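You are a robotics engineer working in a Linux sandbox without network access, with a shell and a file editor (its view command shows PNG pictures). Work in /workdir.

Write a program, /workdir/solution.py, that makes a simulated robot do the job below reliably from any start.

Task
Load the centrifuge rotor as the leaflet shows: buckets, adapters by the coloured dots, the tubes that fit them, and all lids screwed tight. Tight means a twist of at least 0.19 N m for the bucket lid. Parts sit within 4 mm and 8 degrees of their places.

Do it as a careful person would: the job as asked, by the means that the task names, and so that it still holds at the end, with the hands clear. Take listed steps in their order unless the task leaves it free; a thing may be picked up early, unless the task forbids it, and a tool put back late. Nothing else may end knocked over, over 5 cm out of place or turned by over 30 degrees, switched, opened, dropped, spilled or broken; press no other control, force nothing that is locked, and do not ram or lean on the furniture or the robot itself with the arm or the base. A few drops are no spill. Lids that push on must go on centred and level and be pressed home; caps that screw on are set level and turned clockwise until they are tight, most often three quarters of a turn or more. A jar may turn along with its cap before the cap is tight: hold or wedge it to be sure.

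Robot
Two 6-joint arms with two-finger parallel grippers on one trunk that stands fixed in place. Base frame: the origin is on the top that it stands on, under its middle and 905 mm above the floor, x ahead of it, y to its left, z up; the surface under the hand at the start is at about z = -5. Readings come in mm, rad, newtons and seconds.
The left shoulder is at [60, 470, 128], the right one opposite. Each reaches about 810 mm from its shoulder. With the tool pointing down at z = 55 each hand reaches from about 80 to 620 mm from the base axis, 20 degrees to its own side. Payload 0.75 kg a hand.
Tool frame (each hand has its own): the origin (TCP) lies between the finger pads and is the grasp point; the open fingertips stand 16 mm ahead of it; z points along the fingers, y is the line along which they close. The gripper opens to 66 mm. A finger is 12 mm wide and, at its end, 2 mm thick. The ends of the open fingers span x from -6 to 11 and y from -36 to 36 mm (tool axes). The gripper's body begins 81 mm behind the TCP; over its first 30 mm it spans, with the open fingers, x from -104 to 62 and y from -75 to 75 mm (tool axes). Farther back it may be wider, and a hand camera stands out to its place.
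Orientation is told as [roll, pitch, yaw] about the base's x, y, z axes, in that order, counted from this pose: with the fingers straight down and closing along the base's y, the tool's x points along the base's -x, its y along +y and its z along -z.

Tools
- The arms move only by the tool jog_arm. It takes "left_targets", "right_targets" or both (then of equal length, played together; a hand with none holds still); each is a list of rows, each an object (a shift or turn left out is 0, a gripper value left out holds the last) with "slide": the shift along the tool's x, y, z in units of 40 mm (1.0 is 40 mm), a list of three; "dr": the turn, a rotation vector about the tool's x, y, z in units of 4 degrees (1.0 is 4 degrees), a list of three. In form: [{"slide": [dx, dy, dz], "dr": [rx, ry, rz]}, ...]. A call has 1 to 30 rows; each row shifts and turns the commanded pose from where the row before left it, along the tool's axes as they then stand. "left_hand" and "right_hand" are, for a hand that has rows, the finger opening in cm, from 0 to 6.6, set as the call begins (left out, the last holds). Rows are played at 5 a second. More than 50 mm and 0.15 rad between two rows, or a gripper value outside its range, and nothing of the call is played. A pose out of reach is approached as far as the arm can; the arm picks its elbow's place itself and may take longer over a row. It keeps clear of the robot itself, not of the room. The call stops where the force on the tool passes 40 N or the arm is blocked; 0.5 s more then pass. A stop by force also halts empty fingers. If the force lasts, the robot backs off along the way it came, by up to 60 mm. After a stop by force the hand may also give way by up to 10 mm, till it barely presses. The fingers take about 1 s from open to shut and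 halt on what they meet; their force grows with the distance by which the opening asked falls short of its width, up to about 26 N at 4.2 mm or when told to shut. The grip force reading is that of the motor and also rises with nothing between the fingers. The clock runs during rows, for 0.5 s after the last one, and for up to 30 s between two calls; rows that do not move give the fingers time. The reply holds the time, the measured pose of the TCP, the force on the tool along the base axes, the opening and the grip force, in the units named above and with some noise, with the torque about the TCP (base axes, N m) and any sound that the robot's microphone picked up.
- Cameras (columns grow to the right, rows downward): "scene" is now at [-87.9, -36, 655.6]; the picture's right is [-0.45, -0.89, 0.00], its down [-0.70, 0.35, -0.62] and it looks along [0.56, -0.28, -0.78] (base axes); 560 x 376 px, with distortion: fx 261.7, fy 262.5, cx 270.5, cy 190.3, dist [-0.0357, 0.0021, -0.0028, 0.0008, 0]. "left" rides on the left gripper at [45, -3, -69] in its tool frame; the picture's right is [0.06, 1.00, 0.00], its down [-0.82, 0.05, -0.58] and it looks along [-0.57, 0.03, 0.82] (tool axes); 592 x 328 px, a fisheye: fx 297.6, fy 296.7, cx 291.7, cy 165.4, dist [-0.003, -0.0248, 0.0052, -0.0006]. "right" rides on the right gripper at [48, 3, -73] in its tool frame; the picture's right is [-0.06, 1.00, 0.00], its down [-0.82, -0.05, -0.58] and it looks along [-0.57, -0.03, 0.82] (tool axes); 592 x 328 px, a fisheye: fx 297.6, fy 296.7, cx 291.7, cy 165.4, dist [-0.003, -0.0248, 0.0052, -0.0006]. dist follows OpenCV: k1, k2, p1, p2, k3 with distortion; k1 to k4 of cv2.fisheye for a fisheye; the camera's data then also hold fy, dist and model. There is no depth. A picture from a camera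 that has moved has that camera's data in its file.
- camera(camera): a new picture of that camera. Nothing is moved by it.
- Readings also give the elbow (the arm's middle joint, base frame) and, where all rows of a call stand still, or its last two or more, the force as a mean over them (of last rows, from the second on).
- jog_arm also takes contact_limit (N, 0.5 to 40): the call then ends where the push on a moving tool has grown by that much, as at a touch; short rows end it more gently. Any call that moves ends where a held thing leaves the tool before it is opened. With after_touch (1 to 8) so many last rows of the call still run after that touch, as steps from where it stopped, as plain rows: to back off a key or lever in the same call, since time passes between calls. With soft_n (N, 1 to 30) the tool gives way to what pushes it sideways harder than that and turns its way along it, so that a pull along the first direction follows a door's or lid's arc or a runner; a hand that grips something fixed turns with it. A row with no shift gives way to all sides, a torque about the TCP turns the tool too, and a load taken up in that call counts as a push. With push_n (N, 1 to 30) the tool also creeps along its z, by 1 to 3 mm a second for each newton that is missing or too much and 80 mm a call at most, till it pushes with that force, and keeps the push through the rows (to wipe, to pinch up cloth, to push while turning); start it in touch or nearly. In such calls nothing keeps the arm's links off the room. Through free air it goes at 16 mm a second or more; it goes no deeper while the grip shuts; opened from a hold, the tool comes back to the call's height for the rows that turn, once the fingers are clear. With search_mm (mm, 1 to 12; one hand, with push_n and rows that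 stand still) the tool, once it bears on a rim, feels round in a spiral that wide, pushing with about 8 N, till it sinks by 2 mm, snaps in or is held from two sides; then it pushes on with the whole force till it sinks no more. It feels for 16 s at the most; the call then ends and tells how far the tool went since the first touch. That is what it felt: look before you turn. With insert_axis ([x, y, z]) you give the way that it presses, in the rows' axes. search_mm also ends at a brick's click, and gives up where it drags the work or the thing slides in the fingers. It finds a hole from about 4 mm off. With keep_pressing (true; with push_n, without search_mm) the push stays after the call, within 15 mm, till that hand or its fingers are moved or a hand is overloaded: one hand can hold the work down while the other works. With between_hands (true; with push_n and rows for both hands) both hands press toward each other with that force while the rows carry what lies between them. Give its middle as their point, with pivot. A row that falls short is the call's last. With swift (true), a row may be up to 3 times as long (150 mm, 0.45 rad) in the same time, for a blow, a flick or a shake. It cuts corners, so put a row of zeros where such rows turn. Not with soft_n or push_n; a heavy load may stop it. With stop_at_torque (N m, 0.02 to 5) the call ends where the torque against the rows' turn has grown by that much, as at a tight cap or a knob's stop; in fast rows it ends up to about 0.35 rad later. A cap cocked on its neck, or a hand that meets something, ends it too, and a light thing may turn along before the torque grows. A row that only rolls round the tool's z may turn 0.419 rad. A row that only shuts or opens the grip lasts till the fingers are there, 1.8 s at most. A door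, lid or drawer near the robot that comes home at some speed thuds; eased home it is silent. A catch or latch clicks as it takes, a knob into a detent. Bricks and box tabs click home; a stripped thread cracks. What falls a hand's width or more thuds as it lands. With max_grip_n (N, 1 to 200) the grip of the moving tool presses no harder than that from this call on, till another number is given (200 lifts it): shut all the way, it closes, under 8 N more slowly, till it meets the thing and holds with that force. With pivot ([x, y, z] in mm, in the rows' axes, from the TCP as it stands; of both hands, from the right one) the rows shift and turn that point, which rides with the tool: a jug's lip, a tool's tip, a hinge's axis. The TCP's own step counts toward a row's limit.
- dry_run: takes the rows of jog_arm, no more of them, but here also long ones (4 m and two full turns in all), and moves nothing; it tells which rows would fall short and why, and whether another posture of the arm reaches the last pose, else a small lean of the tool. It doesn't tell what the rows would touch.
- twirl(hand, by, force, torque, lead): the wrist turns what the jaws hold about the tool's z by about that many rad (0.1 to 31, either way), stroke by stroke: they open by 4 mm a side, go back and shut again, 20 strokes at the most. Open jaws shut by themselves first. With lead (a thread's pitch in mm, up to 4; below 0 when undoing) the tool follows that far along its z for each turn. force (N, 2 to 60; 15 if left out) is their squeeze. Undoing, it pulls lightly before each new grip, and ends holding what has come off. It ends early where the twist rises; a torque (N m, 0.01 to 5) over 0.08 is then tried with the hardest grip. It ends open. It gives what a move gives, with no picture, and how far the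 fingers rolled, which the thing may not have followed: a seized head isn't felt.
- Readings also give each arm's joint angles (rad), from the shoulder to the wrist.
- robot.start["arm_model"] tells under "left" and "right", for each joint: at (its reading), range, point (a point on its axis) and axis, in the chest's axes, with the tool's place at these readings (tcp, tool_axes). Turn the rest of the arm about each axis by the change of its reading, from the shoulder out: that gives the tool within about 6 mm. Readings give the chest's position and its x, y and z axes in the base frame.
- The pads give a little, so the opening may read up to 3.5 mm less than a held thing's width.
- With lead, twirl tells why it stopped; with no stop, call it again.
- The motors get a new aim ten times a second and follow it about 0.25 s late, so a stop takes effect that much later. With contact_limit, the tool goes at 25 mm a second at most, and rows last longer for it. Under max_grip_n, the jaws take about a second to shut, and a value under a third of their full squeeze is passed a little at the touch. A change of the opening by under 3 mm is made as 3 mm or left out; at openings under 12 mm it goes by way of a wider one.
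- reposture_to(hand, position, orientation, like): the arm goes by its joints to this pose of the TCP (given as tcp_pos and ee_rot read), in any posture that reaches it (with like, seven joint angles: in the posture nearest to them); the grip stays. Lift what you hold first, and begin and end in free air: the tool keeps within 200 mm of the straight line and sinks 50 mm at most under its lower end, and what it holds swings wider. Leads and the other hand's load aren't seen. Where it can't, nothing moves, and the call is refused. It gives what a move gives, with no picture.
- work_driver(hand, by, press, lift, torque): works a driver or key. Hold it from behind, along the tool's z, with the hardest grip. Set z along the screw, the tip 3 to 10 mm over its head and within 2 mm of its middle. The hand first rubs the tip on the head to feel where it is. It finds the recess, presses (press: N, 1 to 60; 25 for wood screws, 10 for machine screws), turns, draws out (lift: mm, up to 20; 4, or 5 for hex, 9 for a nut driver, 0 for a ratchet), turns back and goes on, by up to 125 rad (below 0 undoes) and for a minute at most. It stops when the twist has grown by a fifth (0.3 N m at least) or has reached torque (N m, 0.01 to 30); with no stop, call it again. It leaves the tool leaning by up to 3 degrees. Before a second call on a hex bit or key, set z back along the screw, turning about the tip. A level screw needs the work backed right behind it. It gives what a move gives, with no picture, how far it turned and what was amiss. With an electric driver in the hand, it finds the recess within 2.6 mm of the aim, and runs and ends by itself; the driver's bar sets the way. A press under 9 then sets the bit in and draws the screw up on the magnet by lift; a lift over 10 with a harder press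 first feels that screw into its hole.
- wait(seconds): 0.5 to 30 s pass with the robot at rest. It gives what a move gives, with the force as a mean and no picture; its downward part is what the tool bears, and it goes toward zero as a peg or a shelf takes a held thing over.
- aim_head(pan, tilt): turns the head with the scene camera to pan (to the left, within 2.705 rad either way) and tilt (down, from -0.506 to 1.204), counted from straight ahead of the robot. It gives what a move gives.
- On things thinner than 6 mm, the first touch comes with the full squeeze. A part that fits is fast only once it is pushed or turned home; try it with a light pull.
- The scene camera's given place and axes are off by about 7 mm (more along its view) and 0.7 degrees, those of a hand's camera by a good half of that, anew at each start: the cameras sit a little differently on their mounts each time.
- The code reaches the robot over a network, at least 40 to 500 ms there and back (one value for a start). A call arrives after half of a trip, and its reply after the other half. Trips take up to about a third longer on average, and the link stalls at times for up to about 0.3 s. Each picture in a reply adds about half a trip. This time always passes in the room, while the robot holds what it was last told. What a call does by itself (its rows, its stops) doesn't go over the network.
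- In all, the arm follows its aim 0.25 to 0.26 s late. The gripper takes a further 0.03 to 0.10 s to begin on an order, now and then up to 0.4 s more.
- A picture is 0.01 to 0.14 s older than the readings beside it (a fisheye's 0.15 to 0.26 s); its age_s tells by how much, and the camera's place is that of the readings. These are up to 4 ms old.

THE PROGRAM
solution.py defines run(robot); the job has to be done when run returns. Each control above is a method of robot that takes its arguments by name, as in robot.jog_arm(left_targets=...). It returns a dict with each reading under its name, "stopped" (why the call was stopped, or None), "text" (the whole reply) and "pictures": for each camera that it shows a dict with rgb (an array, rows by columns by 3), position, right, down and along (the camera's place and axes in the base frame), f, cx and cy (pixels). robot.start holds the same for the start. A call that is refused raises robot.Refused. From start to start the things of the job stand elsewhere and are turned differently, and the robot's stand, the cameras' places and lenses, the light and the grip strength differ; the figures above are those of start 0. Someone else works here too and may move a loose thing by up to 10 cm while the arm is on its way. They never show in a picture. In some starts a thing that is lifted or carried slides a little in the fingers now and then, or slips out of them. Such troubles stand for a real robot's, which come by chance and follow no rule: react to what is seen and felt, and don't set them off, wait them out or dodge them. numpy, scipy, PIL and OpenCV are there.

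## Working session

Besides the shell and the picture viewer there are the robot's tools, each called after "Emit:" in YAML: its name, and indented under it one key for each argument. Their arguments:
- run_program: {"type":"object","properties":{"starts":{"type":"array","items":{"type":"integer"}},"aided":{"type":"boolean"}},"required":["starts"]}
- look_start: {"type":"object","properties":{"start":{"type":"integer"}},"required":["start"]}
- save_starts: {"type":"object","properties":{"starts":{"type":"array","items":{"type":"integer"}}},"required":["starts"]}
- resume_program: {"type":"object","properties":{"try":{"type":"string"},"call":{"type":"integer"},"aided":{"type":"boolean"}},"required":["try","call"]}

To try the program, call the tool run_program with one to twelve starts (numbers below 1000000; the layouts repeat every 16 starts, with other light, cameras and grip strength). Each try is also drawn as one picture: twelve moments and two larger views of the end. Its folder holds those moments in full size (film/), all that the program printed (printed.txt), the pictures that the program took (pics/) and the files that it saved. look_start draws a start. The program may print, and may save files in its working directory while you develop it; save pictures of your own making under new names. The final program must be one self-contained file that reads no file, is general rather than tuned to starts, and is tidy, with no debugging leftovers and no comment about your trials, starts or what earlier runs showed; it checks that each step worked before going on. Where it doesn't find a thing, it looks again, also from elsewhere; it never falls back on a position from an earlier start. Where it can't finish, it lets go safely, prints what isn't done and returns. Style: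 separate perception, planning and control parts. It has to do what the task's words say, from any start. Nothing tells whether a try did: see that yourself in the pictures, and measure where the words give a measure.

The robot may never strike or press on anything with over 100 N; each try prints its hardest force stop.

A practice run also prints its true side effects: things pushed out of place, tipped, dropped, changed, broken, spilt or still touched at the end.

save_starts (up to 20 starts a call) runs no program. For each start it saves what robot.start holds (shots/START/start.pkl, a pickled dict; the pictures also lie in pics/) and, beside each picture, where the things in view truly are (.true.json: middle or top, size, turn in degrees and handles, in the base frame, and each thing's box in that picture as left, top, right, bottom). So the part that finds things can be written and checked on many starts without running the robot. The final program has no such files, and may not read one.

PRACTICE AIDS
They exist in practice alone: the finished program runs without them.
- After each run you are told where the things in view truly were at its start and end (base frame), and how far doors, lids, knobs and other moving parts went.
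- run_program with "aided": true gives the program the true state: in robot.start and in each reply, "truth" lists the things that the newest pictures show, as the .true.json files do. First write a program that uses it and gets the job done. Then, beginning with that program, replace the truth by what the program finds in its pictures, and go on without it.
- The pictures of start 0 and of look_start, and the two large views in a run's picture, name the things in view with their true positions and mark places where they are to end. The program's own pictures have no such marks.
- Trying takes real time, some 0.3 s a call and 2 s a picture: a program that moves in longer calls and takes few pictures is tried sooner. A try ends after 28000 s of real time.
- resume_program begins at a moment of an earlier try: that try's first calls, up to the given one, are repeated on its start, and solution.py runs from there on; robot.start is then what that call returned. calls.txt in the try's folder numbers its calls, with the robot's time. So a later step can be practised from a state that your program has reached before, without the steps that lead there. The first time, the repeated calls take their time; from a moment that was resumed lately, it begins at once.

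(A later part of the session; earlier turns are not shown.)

```bash
cd /workdir && cat src/d_planning.py
```

```text
# ======================================================================================
# Planning
# ======================================================================================


@dataclass(frozen=True)
class Handling:
    """How a kind of part is gripped and put into the rotor."""
    depth: float        # of the finger pads below its top
    side_depth: float   # the same, where it lies and is taken from above
    opening: float      # of the fingers round it
    seat: float         # of its foot above the foot of what carries it
    mouth: float        # above its seat, where it begins to enter


HANDLING = {
    "bucket": Handling(12, 15, 66, 12, 56),
    "blue adapter": Handling(6, 35, 62, 4, 74),
    "yellow adapter": Handling(6, 35, 62, 4, 74),
    "wide tube": Handling(11, 5, 54, 6, 84),
    "slim tube": Handling(9.5, 5, 44, 6, 84),
    "lid": Handling(17, 28, 66, 73.5, 4.5),
}
LOADS = (("bucket", "blue adapter", "wide tube", "lid"), ("bucket", "yellow adapter", "slim tube", "lid"))
TILTS = np.radians([0, 5, 10, 15, 20, 25, 30, 35, 40, 45, -10, -20, -30, -40, -45])
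SIDE_TILTS = np.radians(grid((1, -1), (45, 60, 30, 75, 90, 105, 120, 135, 150)).prod(1))
HEADINGS = np.radians(np.arange(0, 360, 15))
HOVER = 55.0            # how far short of a grasp the hand stops to look
SPARE = 0.15            # how much of the joints' ranges a planned grasp leaves unused
STRAY = 100.0           # how far somebody may move a loose part
ELBOW_ROOM = 150.0      # that the hand needs about a fallen part
THREAD_PITCH = 3.0
TURN_STEP = 0.025
TRAY_HALF, TRAY_THICKNESS = (160.0, 410.0), 4.0
SHELF_AHEAD = 202.0     # of the rotor; a shelf runs along the tray's far side
LEAFLET_LEFT, LEAFLET_TOP = 480.0, 240.0
TRUNK_RADIUS = 70.0


class Slot:
    """One of the rotor's four places, with the parts that it is to get and those that it has."""

    def __init__(self, rotor, quarter):
        self.rotor, self.quarter = rotor, quarter
        self.kinds = LOADS[quarter % 2]
        self.parts = []
        self.turned = 0.0
        self.tight = False
        self.lifted = False

    @property
    def wanted(self):
        """The kind of part that comes next, if any."""
        return (self.kinds + (None,))[len(self.parts)]

    @property
    def frame(self):
        return self.rotor.pose @ spin(self.quarter * np.pi / 2) @ shift(SLOT_PLACE)

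    @property
    def pins(self):
        """The frame in the middle of the bucket's pins, with y along them and z toward the top part."""
        middle = apply(self.parts[0].pose, UP * PIN_HEIGHT)
        axis = unit(self.parts[-1].top - middle)
        outward = unit(np.cross(self.frame[:3, 1], axis))
        return make_pose(np.c_[outward, np.cross(axis, outward), axis], middle)

    @property
    def swing(self):
        """How far the bucket is swung from upright."""
        return np.arcsin(self.pins[:3, 2] @ self.frame[:3, 0]) if self.parts else 0.0

    def swung_to(self, swing, side=0):
        """The motion that swings the bucket to this angle; propped on the rotor's disc, it leans to the side."""
        hanging = HANDLING["bucket"].seat + PIN_HEIGHT
        propped = SHAPES["rotor"].height + PIN_HEIGHT * np.cos(swing) + SHAPES["bucket"].radius * abs(np.sin(swing))
        lift = max(propped - hanging, 0)
        attitude = rot_x(side * lift / FORK_INNER) @ rot_y(swing)
        return self.frame @ make_pose(attitude, UP * (hanging + lift)) @ inverse(self.pins)

    def seat(self, kind):
        """Where a part of this kind is to sit: upright, under the mouth of what carries it."""
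        level, below = self.kinds.index(kind), self.frame
        if level:
            carrier = self.parts[level == 2]
            below = make_pose(below[:3, :3], carrier.top - UP * carrier.shape.height)
        screwed = THREAD_PITCH * self.turned / (2 * np.pi) * (kind == "lid")
        return below @ shift(z=HANDLING[kind].seat - screwed)


@dataclass
class Move:
    """Carry a part into a slot or, to take it up afresh, to a free spot on the tray."""
    cost: float
    side: str
    part: Thing
    tilt: float
    take: float         # the hand's heading about the part's axis where it is taken
    put: float          # and about the axis of its place
    slot: Slot = None
    spot: np.ndarray = None
    tweak: np.ndarray = field(default_factory=shift)    # tried where the part does not go in as aimed

    @property
    def place(self):
        return (self.slot.seat(self.part.kind) if self.slot else self.spot) @ self.tweak


def grasp(kind, heading, tilt, deeper=0.0):
    """The tool's pose in the frame of the part that it grips."""
    top, handling = SHAPES[kind].height, HANDLING[kind]
    height = np.interp(abs(tilt), np.radians([35, 90, 135]),
                       [top - handling.depth, top - handling.side_depth, handling.depth]) - deeper
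    pads = shift(0 if kind == "lid" else -2, 0, -9)
    return make_pose(rot_z(heading) @ rot_y(-tilt) @ DOWN, UP * height) @ pads


def opening_round(kind, pose):
    """How far the fingers open round a part; one that lies may have rolled close to something."""
    return HANDLING[kind].opening if abs(pose[2, 2]) > 0.7 else 2 * SHAPES[kind].radius + 11.5


def hand_points(opening):
    """Points on the outside of the hand, in the tool's frame."""
    fingers = [grid(xs, (opening / 2 + out) * np.array([-1, 1]), [z]) for xs, out, z in
               (((-3, 9), 2, 13), ((-9, 13), 10, -2), ((-16, 20), 22, -20), ((-24, 24), 45, -35))]
    camera = grid((25, 65), (-20, 20), (-58, -100))
    rail = grid((-35, 0, 35), np.linspace(-78, 78, 5), (-75, -130))
    bracket = np.vstack([grid((-70, -104), (-32, 0, 32), (-81, -140)), grid([-118], (-25, 25), [-125])])
    wrist = grid((-40, 40), (-40, 40), (-170, -240))
    return np.vstack(fingers + [camera, rail, bracket, wrist])


def part_points(part):
    """Points on the outside of a part, in its frame."""
    rings = [(z, radius) for bottom, top, radius in part.shape.barrels for z in (bottom, top)]
    rings += [(PIN_HEIGHT - PIN_RADIUS, PIN_END)] * (part.kind == "bucket")
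    return np.vstack([ring_edges(z, radius, ANY, 10)[:, :3] for z, radius in rings])


def stance_of(rig, tool):
    """The wrist's position, the hand's swing from the arm's own direction, its pitch and its lean."""
    wrist = apply(tool, -UP * HAND_LENGTH)
    heading, lean, pitch = Rotation.from_matrix(tool[:3, :3] @ DOWN).as_euler("ZXY")
    return np.r_[wrist, wrap(heading - bearing(wrist - rig.shoulder)), pitch, lean]


def tool_at(rig, stance):
    """The tool's pose in this stance."""
    heading = stance[3] + bearing(stance[:3] - rig.shoulder)
    rotation = rot_z(heading) @ rot_x(stance[5]) @ rot_y(stance[4]) @ DOWN
    return make_pose(rotation, stance[:3]) @ shift(z=HAND_LENGTH)


def eased(rig, tool):
    """The tool's pose, pitched about its own origin just as far as the arm's length calls for."""
    axis = unit(np.cross(tool[:3, 3] - rig.shoulder, UP))
    poses = (nudged(tool, np.r_[0, 0, 0, axis * pitch]) for pitch in np.arange(0, 0.7, 0.02))
    return next((pose for pose in poses if rig.joints(pose)[2] > JOINT_MIN[2] + 0.02), tool)


def between(rig, start, goal, step):
    """Evenly spaced tool poses that lead from the start to the goal."""
    a, b = stance_of(rig, start), stance_of(rig, goal)
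    count = int(max(norm(goal[:3, 3] - start[:3, 3]) / step, norm(b[3:] - a[3:]) / 0.12)) + 1
    return [tool_at(rig, stance) for stance in np.linspace(a, b, count + 1)[1:]]


class Planner:
    """Chooses arms, grasps and routes from what the world's estimate holds."""

    def __init__(self, world, rigs):
        self.world, self.rigs = world, rigs
        self.tray = None
        self.failures = []      # the moves that went wrong

    def map_tray(self):
        """Take the tray's direction from where the parts stand about the rotor."""
        places = np.array([thing.middle[:2] for thing in self.world.things])
        across = np.linalg.svd(places - places.mean(0))[2][1]
        self.tray = shift(*self.world.of_kind("rotor")[0].middle[:2]) @ spin(bearing(across * np.sign(across[0])))

    def bench_spots(self, centre, radius, step):
        """Spots about the centre where a part may have come to rest: on the tray or on the bench beside it."""
        spots = apply(self.tray, grid(np.arange(-340, SHELF_AHEAD, step), np.arange(-520, LEAFLET_LEFT, step), [0]))
        for rig in self.rigs.values():
            spots = spots[abs(spots - rig.shoulder)[:, :2].max(1) > 110]
        return spots[norm(spots[:, :2] - centre[:2]) < radius, :2]

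    def obstacles(self, ignore=(), stray=0.0):
        """Upright cylinders (x, y, radius, top) that cover all that stands about, or has strayed that far."""
        discs = [(*rig.shoulder[:2], 85, 170) for rig in self.rigs.values()]
        discs += [(*thing.home[:2, 3], 42, RACK_TOP) for thing in self.world.things if thing.is_tube]
        for thing in self.world.things:
            if thing in ignore:
                continue
            radius = max(barrel[2] for barrel in thing.shape.barrels)
            room = radius + stray * (not thing.seated and not thing.is_tube)
            for x, y, z in np.linspace(thing.pose[:3, 3], thing.top, 4 if slant(thing.pose) > 0.2 else 2):
                discs.append((x, y, room, z + radius * np.sin(slant(thing.pose))))
            if thing.kind == "bucket":
                discs.append((*thing.middle[:2], PIN_END, thing.middle[2] + 11))
            if thing.kind == "rotor":
                discs.append((*thing.middle[:2], np.hypot(FORK_END, FORK_OUTER), HUB_TOP))
        return np.array(discs)

    def sink(self, tool, points, discs, margin):
        """How far the tool must rise to lift the points, given in its frame, over all near them."""
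        points = apply(tool, points)
        near = norm(points[:, None, :2] - discs[:, :2]) < discs[:, 2] + margin
        heights = np.where(near, discs[:, 3], -TRAY_THICKNESS).max(1)
        heights[norm(points[:, :2]) < TRUNK_RADIUS] = np.inf
        if self.tray is not None:
            on_tray = apply(inverse(self.tray), points)[:, :2]
            regions = [on_tray[:, 0] > SHELF_AHEAD, on_tray[:, 1] > LEAFLET_LEFT, (abs(on_tray) < TRAY_HALF).all(1)]
            heights = np.maximum(heights, np.select(regions, [np.inf, LEAFLET_TOP, 0], -np.inf))
        return np.max(heights - points[:, 2])

    def steered(self, tool, points):
        """The tool's pose, shifted as far as is needed to keep the points off the trunk and the shelf."""
        placed = apply(tool, points)[:, :2]
        away = rot_z(bearing(placed.mean(0)))
        along, aside = (placed @ away[:2, :2]).T
        depth = (TRUNK_RADIUS + 1) ** 2 - aside ** 2
        tool = shift(*away[:, 0] * np.max(np.sqrt(depth[depth > 0]) - along[depth > 0], initial=0)) @ tool
        if self.tray is None:
            return tool
        excess = max(apply(inverse(self.tray) @ tool, points)[:, 0].max() - SHELF_AHEAD + 1, 0)
        return shift(*-excess * self.tray[:3, 0]) @ tool

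    def route(self, side, start, goal, points, ignore=()):
        """Tool poses that carry the points over all in between, or None if out of reach."""
        rig, discs = self.rigs[side], self.obstacles(ignore, STRAY)
        raised = [start] + between(rig, start, goal, 22)
        for clearance in (14, 8):
            raised = [self.steered(tool, points) for tool in raised]
            own = np.array([tool[2, 3] for tool in raised])
            need = own + [max(self.sink(tool, points, discs, 12) + clearance, 0) for tool in raised]
            if np.isinf(need).any():
                return None
            need = np.maximum(need, np.maximum(np.r_[need[1:], 0], np.r_[0, need[:-1]]))
            arch = np.minimum(np.maximum.accumulate(need), np.maximum.accumulate(need[::-1])[::-1])
            raised = [eased(rig, shift(z=lift) @ tool) for lift, tool in zip(arch - own, raised)]
        route = between(rig, start, raised[0], 18) + raised[1:] + between(rig, raised[-1], goal, 12)
        smooth = np.abs(np.diff([rig.joints(tool) for tool in route], axis=0)).max() < 0.7
        return route if smooth and all(rig.reaches(tool, -0.03) for tool in raised[1:]) else None

    def resting_pose(self, side, outward, height):
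        """The hand drawn in, with the arm turned outward by this angle."""
        rig = self.rigs[side]
        wrist = rig.shoulder + rot_z(outward * np.sign(rig.shoulder[1])) @ [190, 0, 0]
        tool = tool_at(rig, np.r_[wrist[:2], height + HAND_LENGTH, 0, 0, 0])
        return self.steered(tool, hand_points(FULL_OPENING))

    def viewpoint(self, side, targets, swing, tilt=0.0, lean=0.0):
        """A free tool pose, held so, whose camera looks at the first of the targets that allows one."""
        rig, discs = self.rigs[side], self.obstacles(stray=STRAY / 2)
        for outward, target, distance in product((0, 0.25, 0.5, -0.3), targets, (120, 160, 200)):
            turn = rot_z(bearing(target - rig.shoulder)) @ rot_y(-outward) @ rot_z(swing) @ rot_y(-tilt) @ rot_x(lean)
            tool = make_pose(turn @ DOWN, target) @ shift(0.3 * distance, 0, -distance)
            if rig.reaches(tool, 0.35) and self.sink(tool, hand_points(FULL_OPENING), discs, 30) < -35:
                return tool
        return None

    def lookouts(self, start):
        """Points all over the tray and the bench before it, the nearest to the start first."""
        points = apply(self.tray, grid((-220, -80, 80), np.linspace(-420, 420, 7), [40]))
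        return list(points[np.argsort(norm(points - start))])

    def _heading_costs(self, side, kind, place, tilt, lift, discs, liked_swing=0.0):
        """For each heading, the cost of gripping a part at this place; infinite where it can't be."""
        rig, costs = self.rigs[side], np.full(len(HEADINGS), np.inf)
        points = hand_points(opening_round(kind, place))
        if norm(place[:2, 3] - rig.shoulder[:2]) < 800:
            for index, heading in enumerate(HEADINGS):
                tool = place @ grasp(kind, heading, tilt)
                approach = [tool @ shift(z=-back) for back in (0, HOVER, HOVER / 2)]
                if (tool[2, 2] < 0.05 and abs(tool[2, 1]) < 0.6
                        and all(rig.reaches(pose, SPARE) for pose in [shift(z=lift) @ tool] + approach[:2])
                        and all(self.sink(pose, points, discs, 4) < -2 for pose in approach)):
                    costs[index] = (0.02 * abs(stance_of(rig, tool)[3] - liked_swing)
                                    + 0.2 * (self.sink(tool, points, discs, 15) > -2) + tool[2, 1] ** 2)
        return costs

    def _direct(self, side, part, start, slot=None, spot=None):
        """The cheapest way for one arm to carry the part from the start pose, or None."""
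        kind = part.kind
        place = slot.seat(kind) if slot else spot
        around_start = self.obstacles([part])
        around_place = self.obstacles([part] + (slot.parts if slot else []))
        tops = [thing.top[2] for thing in self.world.things if thing.seated]
        lift = max(tops + [HUB_TOP]) + 18 - place[2, 3] if slot else 60
        screwed = kind == "lid" and slot is not None
        failed = [move.tilt for move in self.failures if move.side == side and move.part is part]
        for tilt in TILTS if slant(start) < 0.5 else SIDE_TILTS:
            take = self._heading_costs(side, kind, start, tilt, 60, around_start)
            if np.isinf(take).all() or failed.count(tilt) > 1:
                continue
            put = self._heading_costs(side, kind, place, tilt, lift, around_place, 1.5 * screwed)
            costs = take[:, None] + put
            if kind == "bucket":
                costs += 0.3 * np.abs(np.cos(2 * HEADINGS))[:, None]    # the camera sees a pin best aslant
                if slot:
                    costs[np.abs(np.sin(HEADINGS[:, None] - HEADINGS)) > 0.01] = np.inf
            for i, j in zip(*np.unravel_index(np.argsort(costs, None)[:3], costs.shape)):
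                if np.isinf(costs[i, j]):
                    break
                held = grasp(kind, HEADINGS[i], tilt)
                points = np.vstack([hand_points(2 * part.shape.radius), apply(inverse(held), part_points(part))])
                above = shift(z=lift) @ place @ grasp(kind, HEADINGS[j], tilt)
                if self.route(side, start @ held, above, points, [part]):
                    awkward = (tilt / (0.25 if screwed else 0.35 if slot or part.is_tube else 0.6)) ** 2
                    cost = costs[i, j] + awkward + 0.3 * len(failed)
                    return Move(cost, side, part, tilt, HEADINGS[i], HEADINGS[j], slot, spot)
        return None

    def _free_spots(self, part, radius):
        """Spots on the tray with room for a thing of this radius."""
        discs, halves = self.obstacles([part]), np.subtract(TRAY_HALF, radius + 25)
        spots = apply(self.tray, grid(*(np.arange(-half, half, 15) for half in halves), [0]))[:, :2]
        return spots[(norm(spots[:, None] - discs[:, :2]) - discs[:, 2]).min(1) > radius + 18]

    def _relays(self, part, slot):
        """First legs of ways that set the part down on the tray nearer to the slot."""
        spots = self._free_spots(part, part.shape.radius)
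        reach = {side: np.maximum(norm(spots - rig.shoulder[:2]), 450) for side, rig in self.rigs.items()}
        for first, second in product(self.rigs, repeat=2) if len(spots) else ():
            best = np.argmin(np.maximum(reach[first], reach[second] + 30) + 0.05 * norm(spots - part.middle[:2]))
            spot = shift(*spots[best])
            last = self._direct(second, part, spot, slot)
            move = last and self._direct(first, part, part.pose, spot=spot)
            if move:
                move.cost += last.cost + 0.8
                yield move

    def _resting_places(self, side, part):
        """Where the arm might leave the part: first standing, then lying across the arm's direction."""
        shoulder, half = self.rigs[side].shoulder[:2], part.shape.height / 2
        if part.is_tube:
            yield part.home
        for lying in (True,) if part.is_tube else (False, True):
            spots = self._free_spots(part, half if lying else part.shape.radius)
            spots = spots[abs(norm(spots - shoulder) - 380) < 170]
            while len(spots):
                spot = spots[norm(spots - part.middle[:2]).argmin()]
                spots = spots[norm(spots - spot) > 75]
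                across = [spin(bearing(shoulder - spot) + turn) @ LYING for turn in (np.pi / 2, -np.pi / 2)]
                for attitude in across if lying else STANDING:
                    yield rested(part.kind, shift(*spot) @ attitude @ shift(z=-half))

    def _righting(self, side, part, start, slot, steps):
        """The first of at most so many moves that get a fallen part upright, or None."""
        for place in self._resting_places(side, part):
            upright = slant(place) < 0.5
            move = (upright or steps > 1) and self._direct(side, part, start, spot=place)
            if move and (upright or part.is_tube and self._direct(side, part, place, slot)
                         or self._righting(side, part, place, slot, steps - 1)):
                move.cost += 0.8 if upright else 25
                return move
        return None

    def _clearing(self, part):
        """Moves that set a neighbour aside, to make room for the hand about a fallen part."""
        for other, side in product(self.world.things[1:], self.rigs):
            distance = norm(other.middle - part.middle)
            if distance < ELBOW_ROOM and slant(other.pose) < 0.5 and not (other.seated or other.is_tube):
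                spots = self._free_spots(other, other.shape.radius)
                spots = spots[norm(spots - part.middle[:2]) > ELBOW_ROOM + 15]
                for spot in spots[np.argsort(abs(norm(spots - self.rigs[side].shoulder[:2]) - 400))[:2]]:
                    move = self._direct(side, other, other.pose, spot=shift(*spot))
                    if move:
                        move.cost += distance / 20
                        yield move

    def best_move(self, slot, parts, side_costs):
        """The best next move that brings one of the parts toward the slot, or None."""
        parts = [part for part in parts if part.kind == slot.wanted]
        fallen = [part for part in parts if slant(part.pose) > 0.5]
        moves = [move for part, side in product(parts, self.rigs)
                 if (part.is_tube or part not in fallen) and (move := self._direct(side, part, part.pose, slot))]
        if all(move.cost > 0.8 for move in moves):
            moves += [move for part in parts if not (part.is_tube or part in fallen)
                      for move in self._relays(part, slot)]
        if all(move.part in fallen for move in moves):
            moves += [move for part, side in product(fallen, self.rigs)
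                      if (move := self._righting(side, part, part.pose, slot, 2))]
        moves = moves or [move for part in fallen for move in self._clearing(part)]
        return min(moves, default=None, key=lambda move: move.cost + side_costs[move.side])

    def way_back(self, side, part, tool):
        """The move that leaves a part on the tray in the grip that the tool has on it, or None."""
        held, discs = inverse(part.pose) @ tool, self.obstacles([part])
        tilt, take = np.arctan2(-held[2, 0], -held[2, 2]), bearing(held[:, 1]) - np.pi / 2
        for place in self._resting_places(side, part):
            costs = self._heading_costs(side, part.kind, place, tilt, 40, discs, stance_of(self.rigs[side], tool)[3])
            if np.isfinite(costs).any():
                return Move(costs.min(), side, part, tilt, take, HEADINGS[costs.argmin()], spot=place)
        return None

    def handle(self, slot, sides):
        """The arm and the grasp for the top part of a swung bucket, or None."""
        part, discs = slot.parts[-1], self.obstacles(slot.parts)
        for tilt, side in product(TILTS, sides):
            costs = sum(self._heading_costs(side, part.kind, pose, tilt, 0, discs)
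                        for pose in (part.pose, slot.swung_to(0) @ part.pose))
            if np.isfinite(costs).any():
                return side, grasp(part.kind, HEADINGS[costs.argmin()], tilt)
        return None

    def helix(self, side, lid, tool, step):
        """Tool poses, a step apart, that screw the gripped lid down for as long as there is room."""
        rig, discs, points = self.rigs[side], self.obstacles([lid]), hand_points(FULL_OPENING)
        axis = shift(*apply(lid.pose, UP * (lid.shape.height - 12)))
        poses, roll = [], -np.inf
        for angle in np.arange(0, 2 * np.pi, step):
            pose = axis @ shift(z=-THREAD_PITCH * angle / (2 * np.pi)) @ spin(-angle) @ inverse(axis) @ tool
            before, roll = roll, rig.joints(pose)[5]
            if roll < before or not rig.reaches(pose) or self.sink(pose, points, discs, 3) > 0:
                break
            poses.append(pose)
        return poses

    def stroke(self, slot, sides):
        """The arm and the grasp that can turn the slot's lid far while leaning least, or None."""
        lid = slot.parts[-1]
        for deeper, tilt in ((0, 0), (8, 0), (8, 0.06), (4, 0.12), (0, 0.2), (-6, 0.3)):
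            for side in sides:
                grasps = [grasp("lid", heading, tilt, deeper) for heading in HEADINGS]
                grasps = [held for held in grasps if self.rigs[side].reaches(lid.pose @ held, SPARE)]
                rooms = [len(self.helix(side, lid, lid.pose @ held, 0.2)) for held in grasps]
                if max(rooms, default=0) > 6:
                    return side, grasps[np.argmax(rooms)]
        return None
```

```bash
cd /workdir && ls runs/034_start1013/pics | wc -l; ls runs/034_start1013/pics | sed -n '1,12p'; ls runs/034_start1013/film; cat mk.py; cat dev/harness.py
```

```text
1028
000_left.json
000_left.png
000_right.json
000_right.png
000_scene.json
000_scene.png
001_left.json
001_left.png
002_right.json
002_right.png
010_scene.json
010_scene.png
00_0s.png
01_275s.png
02_614s.png
03_1046s.png
04_1442s.png
05_1724s.png
06_2206s.png
07_2432s.png
08_2693s.png
09_2872s.png
10_3059s.png
11_3356s.png
"""mk.py final | dev [state.pkl] [extra.py]"""
import sys,glob,base64,zlib
src=''.join(open(f).read() for f in sorted(glob.glob('/workdir/src/[a-z]_*.py')))
if sys.argv[1]=='dev':
    st=[a for a in sys.argv[2:] if a.endswith('.pkl')]
    src+='\n_STATE=%r\n'%(base64.b64encode(zlib.compress(open(st[0],'rb').read())) if st else None)+open('/workdir/dev/harness.py').read()+''.join(open(a).read() for a in sys.argv[2:] if a.endswith('.py'))
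compile(src,'solution.py','exec');open('/workdir/solution.py','w').write(src);print(len(src.split('\n')),'lines')


# ---------------- development harness (not part of the final program)
import pickle as _pk, sys as _sys, types as _ty, time as _tm, base64 as _b64, zlib as _zl, os as _os, functools as _ft, traceback as _tb
np.set_printoptions(precision=1,suppress=True,linewidth=220)
_m=_ty.ModuleType('sol');_sys.modules['sol']=_m
for _k,_v in list(globals().items()):
    if isinstance(_v,type) and _v.__module__==Shape.__module__ and _k!='Shape': _v.__module__='sol';setattr(_m,_k,_v)
Shape.__module__='sol';_m.Shape=Shape
_NAME={'bucket':'rotor bucket','lid':'bucket lid','blue adapter':'tube adapter','yellow adapter':'tube adapter','wide tube':'wide culture tube','slim tube':'slim culture tube'}
class _D: calls=0;depth=0;L=None;nv=0;truth={};log=[];t0=_tm.time()
_LOG=open('trace.txt','w',buffering=1)
def _p(*a):
    print('%4d'%_D.calls,'  '*_D.depth,*a,file=_LOG)
    if a[0] in('SOUND','SETBACK'): print(_D.calls,*[str(x)[:60] for x in a[1:]])
def _true(t):
    T=[x for x in _D.L.link.readings.get('truth',[]) if x['name']==_NAME.get(t.kind)]
    if not T: return ''
    x=min(T,key=lambda x:norm(t.middle-x['centre']))
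    return 'est-true %s tilt %.1f/%s yaw %.0f'%(t.middle-x['centre'],np.degrees(slant(t.pose)),x['tilt'],(np.degrees(bearing(t.pose[:,0]))-x['yaw']+90)%180-90 if t.kind=='bucket' else x['yaw'])
_call=Link.call
def _c(self,name,**k):
    r=_call(self,name,**k);_D.calls+=1
    _D.log.append((_D.calls,name,k,{a:b for a,b in r.items() if a!='pictures'}))
    if r.get('stopped'): _p('STOPPED',r['stopped'][11:18],r['stopped'].split(':')[1][:50] if ':' in r['stopped'] else r['stopped'])
    if 'left the tool' in str(r.get('stopped')) and 'truth' in r and _D.L.active.load:
        t=_D.L.active.load;_p('SOUND','DROP',t.kind,'from',t.middle,'hand x',_D.L.active.tool[:2,0])
    for l in r['text'].split('\n'):
        if 'sound' in l or 'heard' in l: _p('SOUND',l)
    return r
Link.call=_c
Link.__getstate__=lambda s:dict(readings={k:v for k,v in s.readings.items() if k!='pictures'})
_vi=View.__init__
def _v(self,picture,rig,reading,opening=None): _vi(self,picture,rig,reading,opening);self.args=(picture,rig,reading,opening)
View.__init__=_v
_ob=World.observe
def _o(self,view,sought=()):
    _D.nv+=1;_os.makedirs('obs',exist_ok=True);_pk.dump((self,view.args,list(sought),_D.L.link.readings.get('truth')),open('obs/%03d.pkl'%_D.nv,'wb'))
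    b={t:t.pose for t in sought};m=_ob(self,view,sought)
    _p('obs %d'%_D.nv,' '.join('%s%s %.2f'%(t.kind[:2],'*'*(t in sought),x) for t,x in m.items()),'sag',view.rig.values[18:21])
    for t in sought: d=offset(t.pose,b[t]);_p('   ',t.kind,'moved',d[:3],np.degrees(d[3:]),'at',t.pose[:3,3],_true(t))
    return m
World.observe=_o
_rc=World.reconsider
def _r(self,view,things,motions,**k):
    b=things[-1].pose;r=_rc(self,view,things,motions,**k)
    if b is not things[-1].pose: d=offset(things[-1].pose,b);_p('NOTE','reconsidered',things[-1].kind,d[:3],np.degrees(d[3:]))
    return r
World.reconsider=_r
_se=World.search
def _s(self,view,kind,spots,*attitudes):
    _D.nv+=1;_os.makedirs('obs',exist_ok=True);_pk.dump((self,view.args,[],_D.L.link.readings.get('truth')),open('obs/%03d.pkl'%_D.nv,'wb'))
    P=_se(self,view,kind,spots,*attitudes);_p('obs %d search'%_D.nv,kind,spots.mean(0),*['%s ax %s'%(apply(p,UP*SHAPES[kind].height/2),p[:3,2]) for p in P[:4]]);return P
World.search=_s
_at=Arm.attempt
def _a(self,poses,**k):
    r=_at(self,poses,**k);e=offset(self.tool,poses[-1]);_D.log.append((_D.calls,'ctl',self.side,[self.rig.joints(p) for p in poses],self.joints,self.drag))
    _p('go',self.side[0],len(poses),self.tool[:3,3],'err',e[:3],np.degrees(e[3:]),'q6 %.0f'%np.degrees(self.joints[5]),'F',self.reading('wrist_force'),'Tz %.2f w %.1f'%(self.twist,self.opening),*(('foot %.1f'%self.load.pose[2,3],_true(self.load)) if self.load else ()));return r
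Arm.attempt=_a
_cr=Arm.creep
def _k(self,a,b):
    _cr(self,a,b);e=offset(self.tool,b)
    _p('go',self.side[0],1,self.tool[:3,3],'err',e[:3],np.degrees(e[3:]),'q6 %.0f'%np.degrees(self.joints[5]),'F',self.reading('wrist_force'),'Tz %.2f w %.1f'%(self.twist,self.opening),'foot %.1f'%self.load.pose[2,3],_true(self.load))
Arm.creep=_k
def _trace(name):
    f=getattr(Loader,name)
    def g(self,*a,**k):
        _D.L=self;mv=[x for x in a if isinstance(x,Move)]
        if name=='advance':
            _os.makedirs('state',exist_ok=True);_pk.dump((self,_D.calls),open('state/%04d.pkl'%_D.calls,'wb'))
        _p('>',name,*(['%s %s tilt %.0f cost %.2f slot %s'%(m.side,m.part.kind,np.degrees(m.tilt),m.cost,m.slot.quarter if m.slot else (m.spot[:2,3].round().tolist()+[round(float(m.spot[2,2]))])) for m in mv] if name=='take' else []),*([x.kind for x in a if isinstance(x,Thing)]),*(['t=%.0f wall %.0f'%(self.link.readings['time'],_tm.time()-_D.t0)] if name=='advance' else []));_D.depth+=1
        try:
            r=f(self,*a,**k)
            if name=='screw': _p('turned %.0f'%np.degrees(a[1].turned),a[1].tight)
            if name=='inspect_slot':
                for t in a[1].parts: _p('slot',t.kind,(inverse(a[1].frame)@t.pose)[:3,3],_true(t))
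            return r
        except (Setback,Unfinished) as e:
            if not hasattr(e,'told'): e.told=1;_p('SETBACK',e)
            raise
        finally: _D.depth-=1
    setattr(Loader,name,g)
for _n in 'prepare survey calibrate advance take insert set_down screw tighten line_up inspect_slot recover find_again find_in_slot find_on_bench find_rotor straighten withdraw'.split():
    if hasattr(Loader,_n): _trace(_n)
_run=run
def run(robot):
    if _STATE:
        def init(self,robot):
            L,_D.calls=_pk.loads(_zl.decompress(_b64.b64decode(_STATE)));self.__dict__.update(L.__dict__);self.link.robot=robot;_D.L=self
        Loader.__init__=init;Loader.prepare=lambda s:None
    try: _run(robot)
    except Exception: print(_tb.format_exc())
    finally: _pk.dump(_D.log,open('log.pkl','wb'));print('calls',_D.calls,'wall',round(_tm.time()-_D.t0))
```

```bash
cd /workdir && ls runs/034_start1013/pics/*.png | xargs -n1 basename | tr '\n' ' ' | sed 's/\.png//g; s/_right/r/g; s/_left/l/g; s/_scene/S/g' | fold -w 220; echo; cat dev/mont.py; cat dev/show.py; cat dev/ed.py
```

```text
000l 000r 000S 001l 002r 010S 015l 017l 020l 022l 025l 028l 031l 033l 036l 038l 045r 048r 050r 053r 056r 058r 061r 063r 066r 068r 069S 071r 074r 078r 082r 086r 097r 098S 1003r 1008r 1009S 100r 1011r 1013r 1017r 1019r 102
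3r 1027r 102r 1031r 1034r 1038r 1043r 1044S 1046r 1048r 1052r 1054r 1058r 1062r 1066r 1070r 1074r 1079r 107r 1080S 1082r 1084r 1088r 1090r 1094r 1098r 1102r 1106r 1111r 1116r 1117S 111r 1120S 1122r 1124r 1126r 1127S 1129
r 1131r 1135r 1137r 1141r 1145r 1154r 1155S 1158r 1170r 1171S 1173r 1175r 1179r 1182r 1186r 1190r 1194r 1198r 1203r 1208r 1209S 1211r 1213r 1217r 1219r 121r 1223r 1227r 122S 1231r 1235r 1239r 1244r 1245S 1247r 1249r 124r
 1253r 1255r 1259r 1263r 1267r 126r 1271r 1276r 1281r 1282S 1284r 1286r 1290r 1293r 1297r 1301r 1305r 1308r 1312r 1317r 1318S 1320r 1322r 1326r 1329r 132r 1333r 1337r 1341r 1345r 1350r 1355r 1356S 1358r 135r 1360r 1364r 
1367r 1371r 1375r 1379r 1382r 1386r 1391r 1392S 1395S 1397r 1399r 1401r 1402S 1404r 1406r 1410r 1412r 1416r 1420r 1424r 1428r 1432r 1437r 1438S 1440r 1442r 1446r 1449r 1453r 1457r 1461r 1465r 146r 1470r 1475r 1476S 1478r
 147S 1480r 1484r 1486r 1490r 1494r 1498r 149r 1502r 1507r 1512r 1513S 1515r 1517r 151r 1521r 1523r 1527r 1531r 1535r 1539r 1544r 1545S 1547r 1549r 1554r 1556r 155r 1560r 1564r 1568r 1572r 1577r 1581r 1586r 1589r 1592r 1
595r 1598r 159r 1603r 1604S 1606r 1608r 1612r 1614r 1618r 1623r 1624S 1626r 1628r 1632r 1634r 1638r 1642r 1645r 1649r 1654r 1658r 1661r 1664r 1668r 1673r 1674S 1676r 1678r 1682r 1684r 1688r 1692r 1696r 169r 1700r 1705r 1
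708r 170S 1712r 1715r 1718r 1724r 172r 174r 178r 182r 192r 193S 195r 197r 201r 205r 209r 219r 220S 222r 224r 228r 232r 241r 242S 244r 246r 250r 253r 263r 264S 266r 268r 272r 275r 285r 286S 288r 290r 294r 297r 302r 311r 3
12S 314r 316r 320r 323r 333r 334S 336r 338r 342r 345r 349r 359r 360S 362r 364r 366S 369S 371r 374r 376r 377S 379r 381r 385r 387r 391r 401r 402S 405r 419r 420S 423r 425r 429r 431r 435r 441r 442S 444r 446r 450r 452r 456r 4
60r 464r 467r 472r 477r 478S 480r 482r 486r 488r 492r 496r 500r 503r 508r 513r 514S 518l 520l 524l 526l 531l 532S 537r 539r 543r 545r 549r 553r 557r 562r 567r 572r 573S 575r 577r 581r 583r 587r 591r 595r 599r 605r 610r 6
11S 613r 615r 619r 621r 625r 629r 633r 637r 642r 648r 649S 654l 656l 660l 662l 667l 668S 670l 672l 676l 678l 683l 684S 689r 691r 697r 699r 703r 707r 711r 715r 721r 726r 727S 730r 732r 736r 738r 742r 746r 750r 754r 759r 7
64r 765S 768S 770r 772r 774r 775S 777r 779r 783r 785r 789r 793r 797r 801r 806r 811r 812S 814r 816r 820r 822r 826r 830r 834r 838r 842r 847r 848S 851r 853r 857r 859r 863r 867r 871r 875r 880r 885r 886S 889S 891r 893r 895r 8
96S 898r 900r 904r 906r 910r 919r 920S 923r 934r 935S 937r 939r 943r 946r 950r 954r 958r 962r 967r 972r 973S 975r 977r 981r 983r 987r 991r 995r 999r 
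import sys,numpy as np,cv2
def mont(ims,out,cols=2,scale=1.5,gamma=0.7,labels=None):
    o=[]
    for i,a in enumerate(ims):
        if isinstance(a,str): lab=a.split('/')[-1]; a=cv2.imread(a)[...,::-1]
        else: lab=str(i)
        if labels: lab=str(labels[i])
        a=(255*(a/255.)**gamma).astype(np.uint8)
        a=cv2.resize(a,None,fx=scale,fy=scale,interpolation=cv2.INTER_CUBIC if scale>=1 else cv2.INTER_AREA)
        cv2.putText(a,lab,(4,14),0,0.5,(255,255,0),1); o.append(a)
    H=max(a.shape[0] for a in o);W=max(a.shape[1] for a in o)
    M=np.zeros((H*((len(o)+cols-1)//cols),W*cols,3),np.uint8)
    for i,a in enumerate(o): M[i//cols*H:i//cols*H+a.shape[0],i%cols*W:i%cols*W+a.shape[1]]=a
    cv2.imwrite(out,M[...,::-1])
if __name__=='__main__':
    mont(sys.argv[4:],sys.argv[1],int(sys.argv[2]),float(sys.argv[3]))
"""show.py RUN:N ... [crop=x0,y0,x1,y1] [s=scale] : picture and fitted overlay"""
exec(open('/workdir/dev/lib.py').read())
o=dict(a.split('=') for a in sys.argv[1:] if '=' in a);s=float(o.get('s',1.3));rows=[]
for a in sys.argv[1:]:
    if '=' in a: continue
    r,n=a.split(':');w,v,sought,T=load_obs(r,int(n))
    if 'pre' not in o: m=w.observe(v,sought);print(a,{t.kind:round(float(x),2) for t,x in m.items() if t in sought})
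    A,B=plain(v,s),overlay(v,w,s)
    if 'crop' in o: x0,y0,x1,y1=[int(int(x)*s) for x in o['crop'].split(',')];A,B=A[y0:y1,x0:x1],B[y0:y1,x0:x1]
    rows.append(B if 'one' in o else np.hstack([A,B]))
H,W=max(r.shape[0] for r in rows),max(r.shape[1] for r in rows);rows=[np.pad(r,((0,H-r.shape[0]),(0,W-r.shape[1]),(0,0))) for r in rows]
k=int(o.get('cols',1));rows+=[0*rows[0]]*(-len(rows)%k)
save(np.vstack([np.hstack(rows[i:i+k]) for i in range(0,len(rows),k)]))
def sub(f,a,b,n=1):
    f={'a':'a_geometry','b':'b_parts','c':'c_perception','d':'d_planning','e':'e_control','f':'f_job'}.get(f,f);f=f if '/' in f else f'/workdir/src/{f}.py'
    s=open(f).read();assert s.count(a)>=1,(f,a);assert n!=1 or s.count(a)==1,('many',f,a);open(f,'w').write(s.replace(a,b))
def cut(f,a,b,new):
    """replace from the start of a up to (not including) b"""
    f={'a':'a_geometry','b':'b_parts','c':'c_perception','d':'d_planning','e':'e_control','f':'f_job'}.get(f,f);f=f if '/' in f else f'/workdir/src/{f}.py'
    s=open(f).read();i=s.index(a);j=s.index(b,i+1) if b else len(s);open(f,'w').write(s[:i]+new+s[j:])
```

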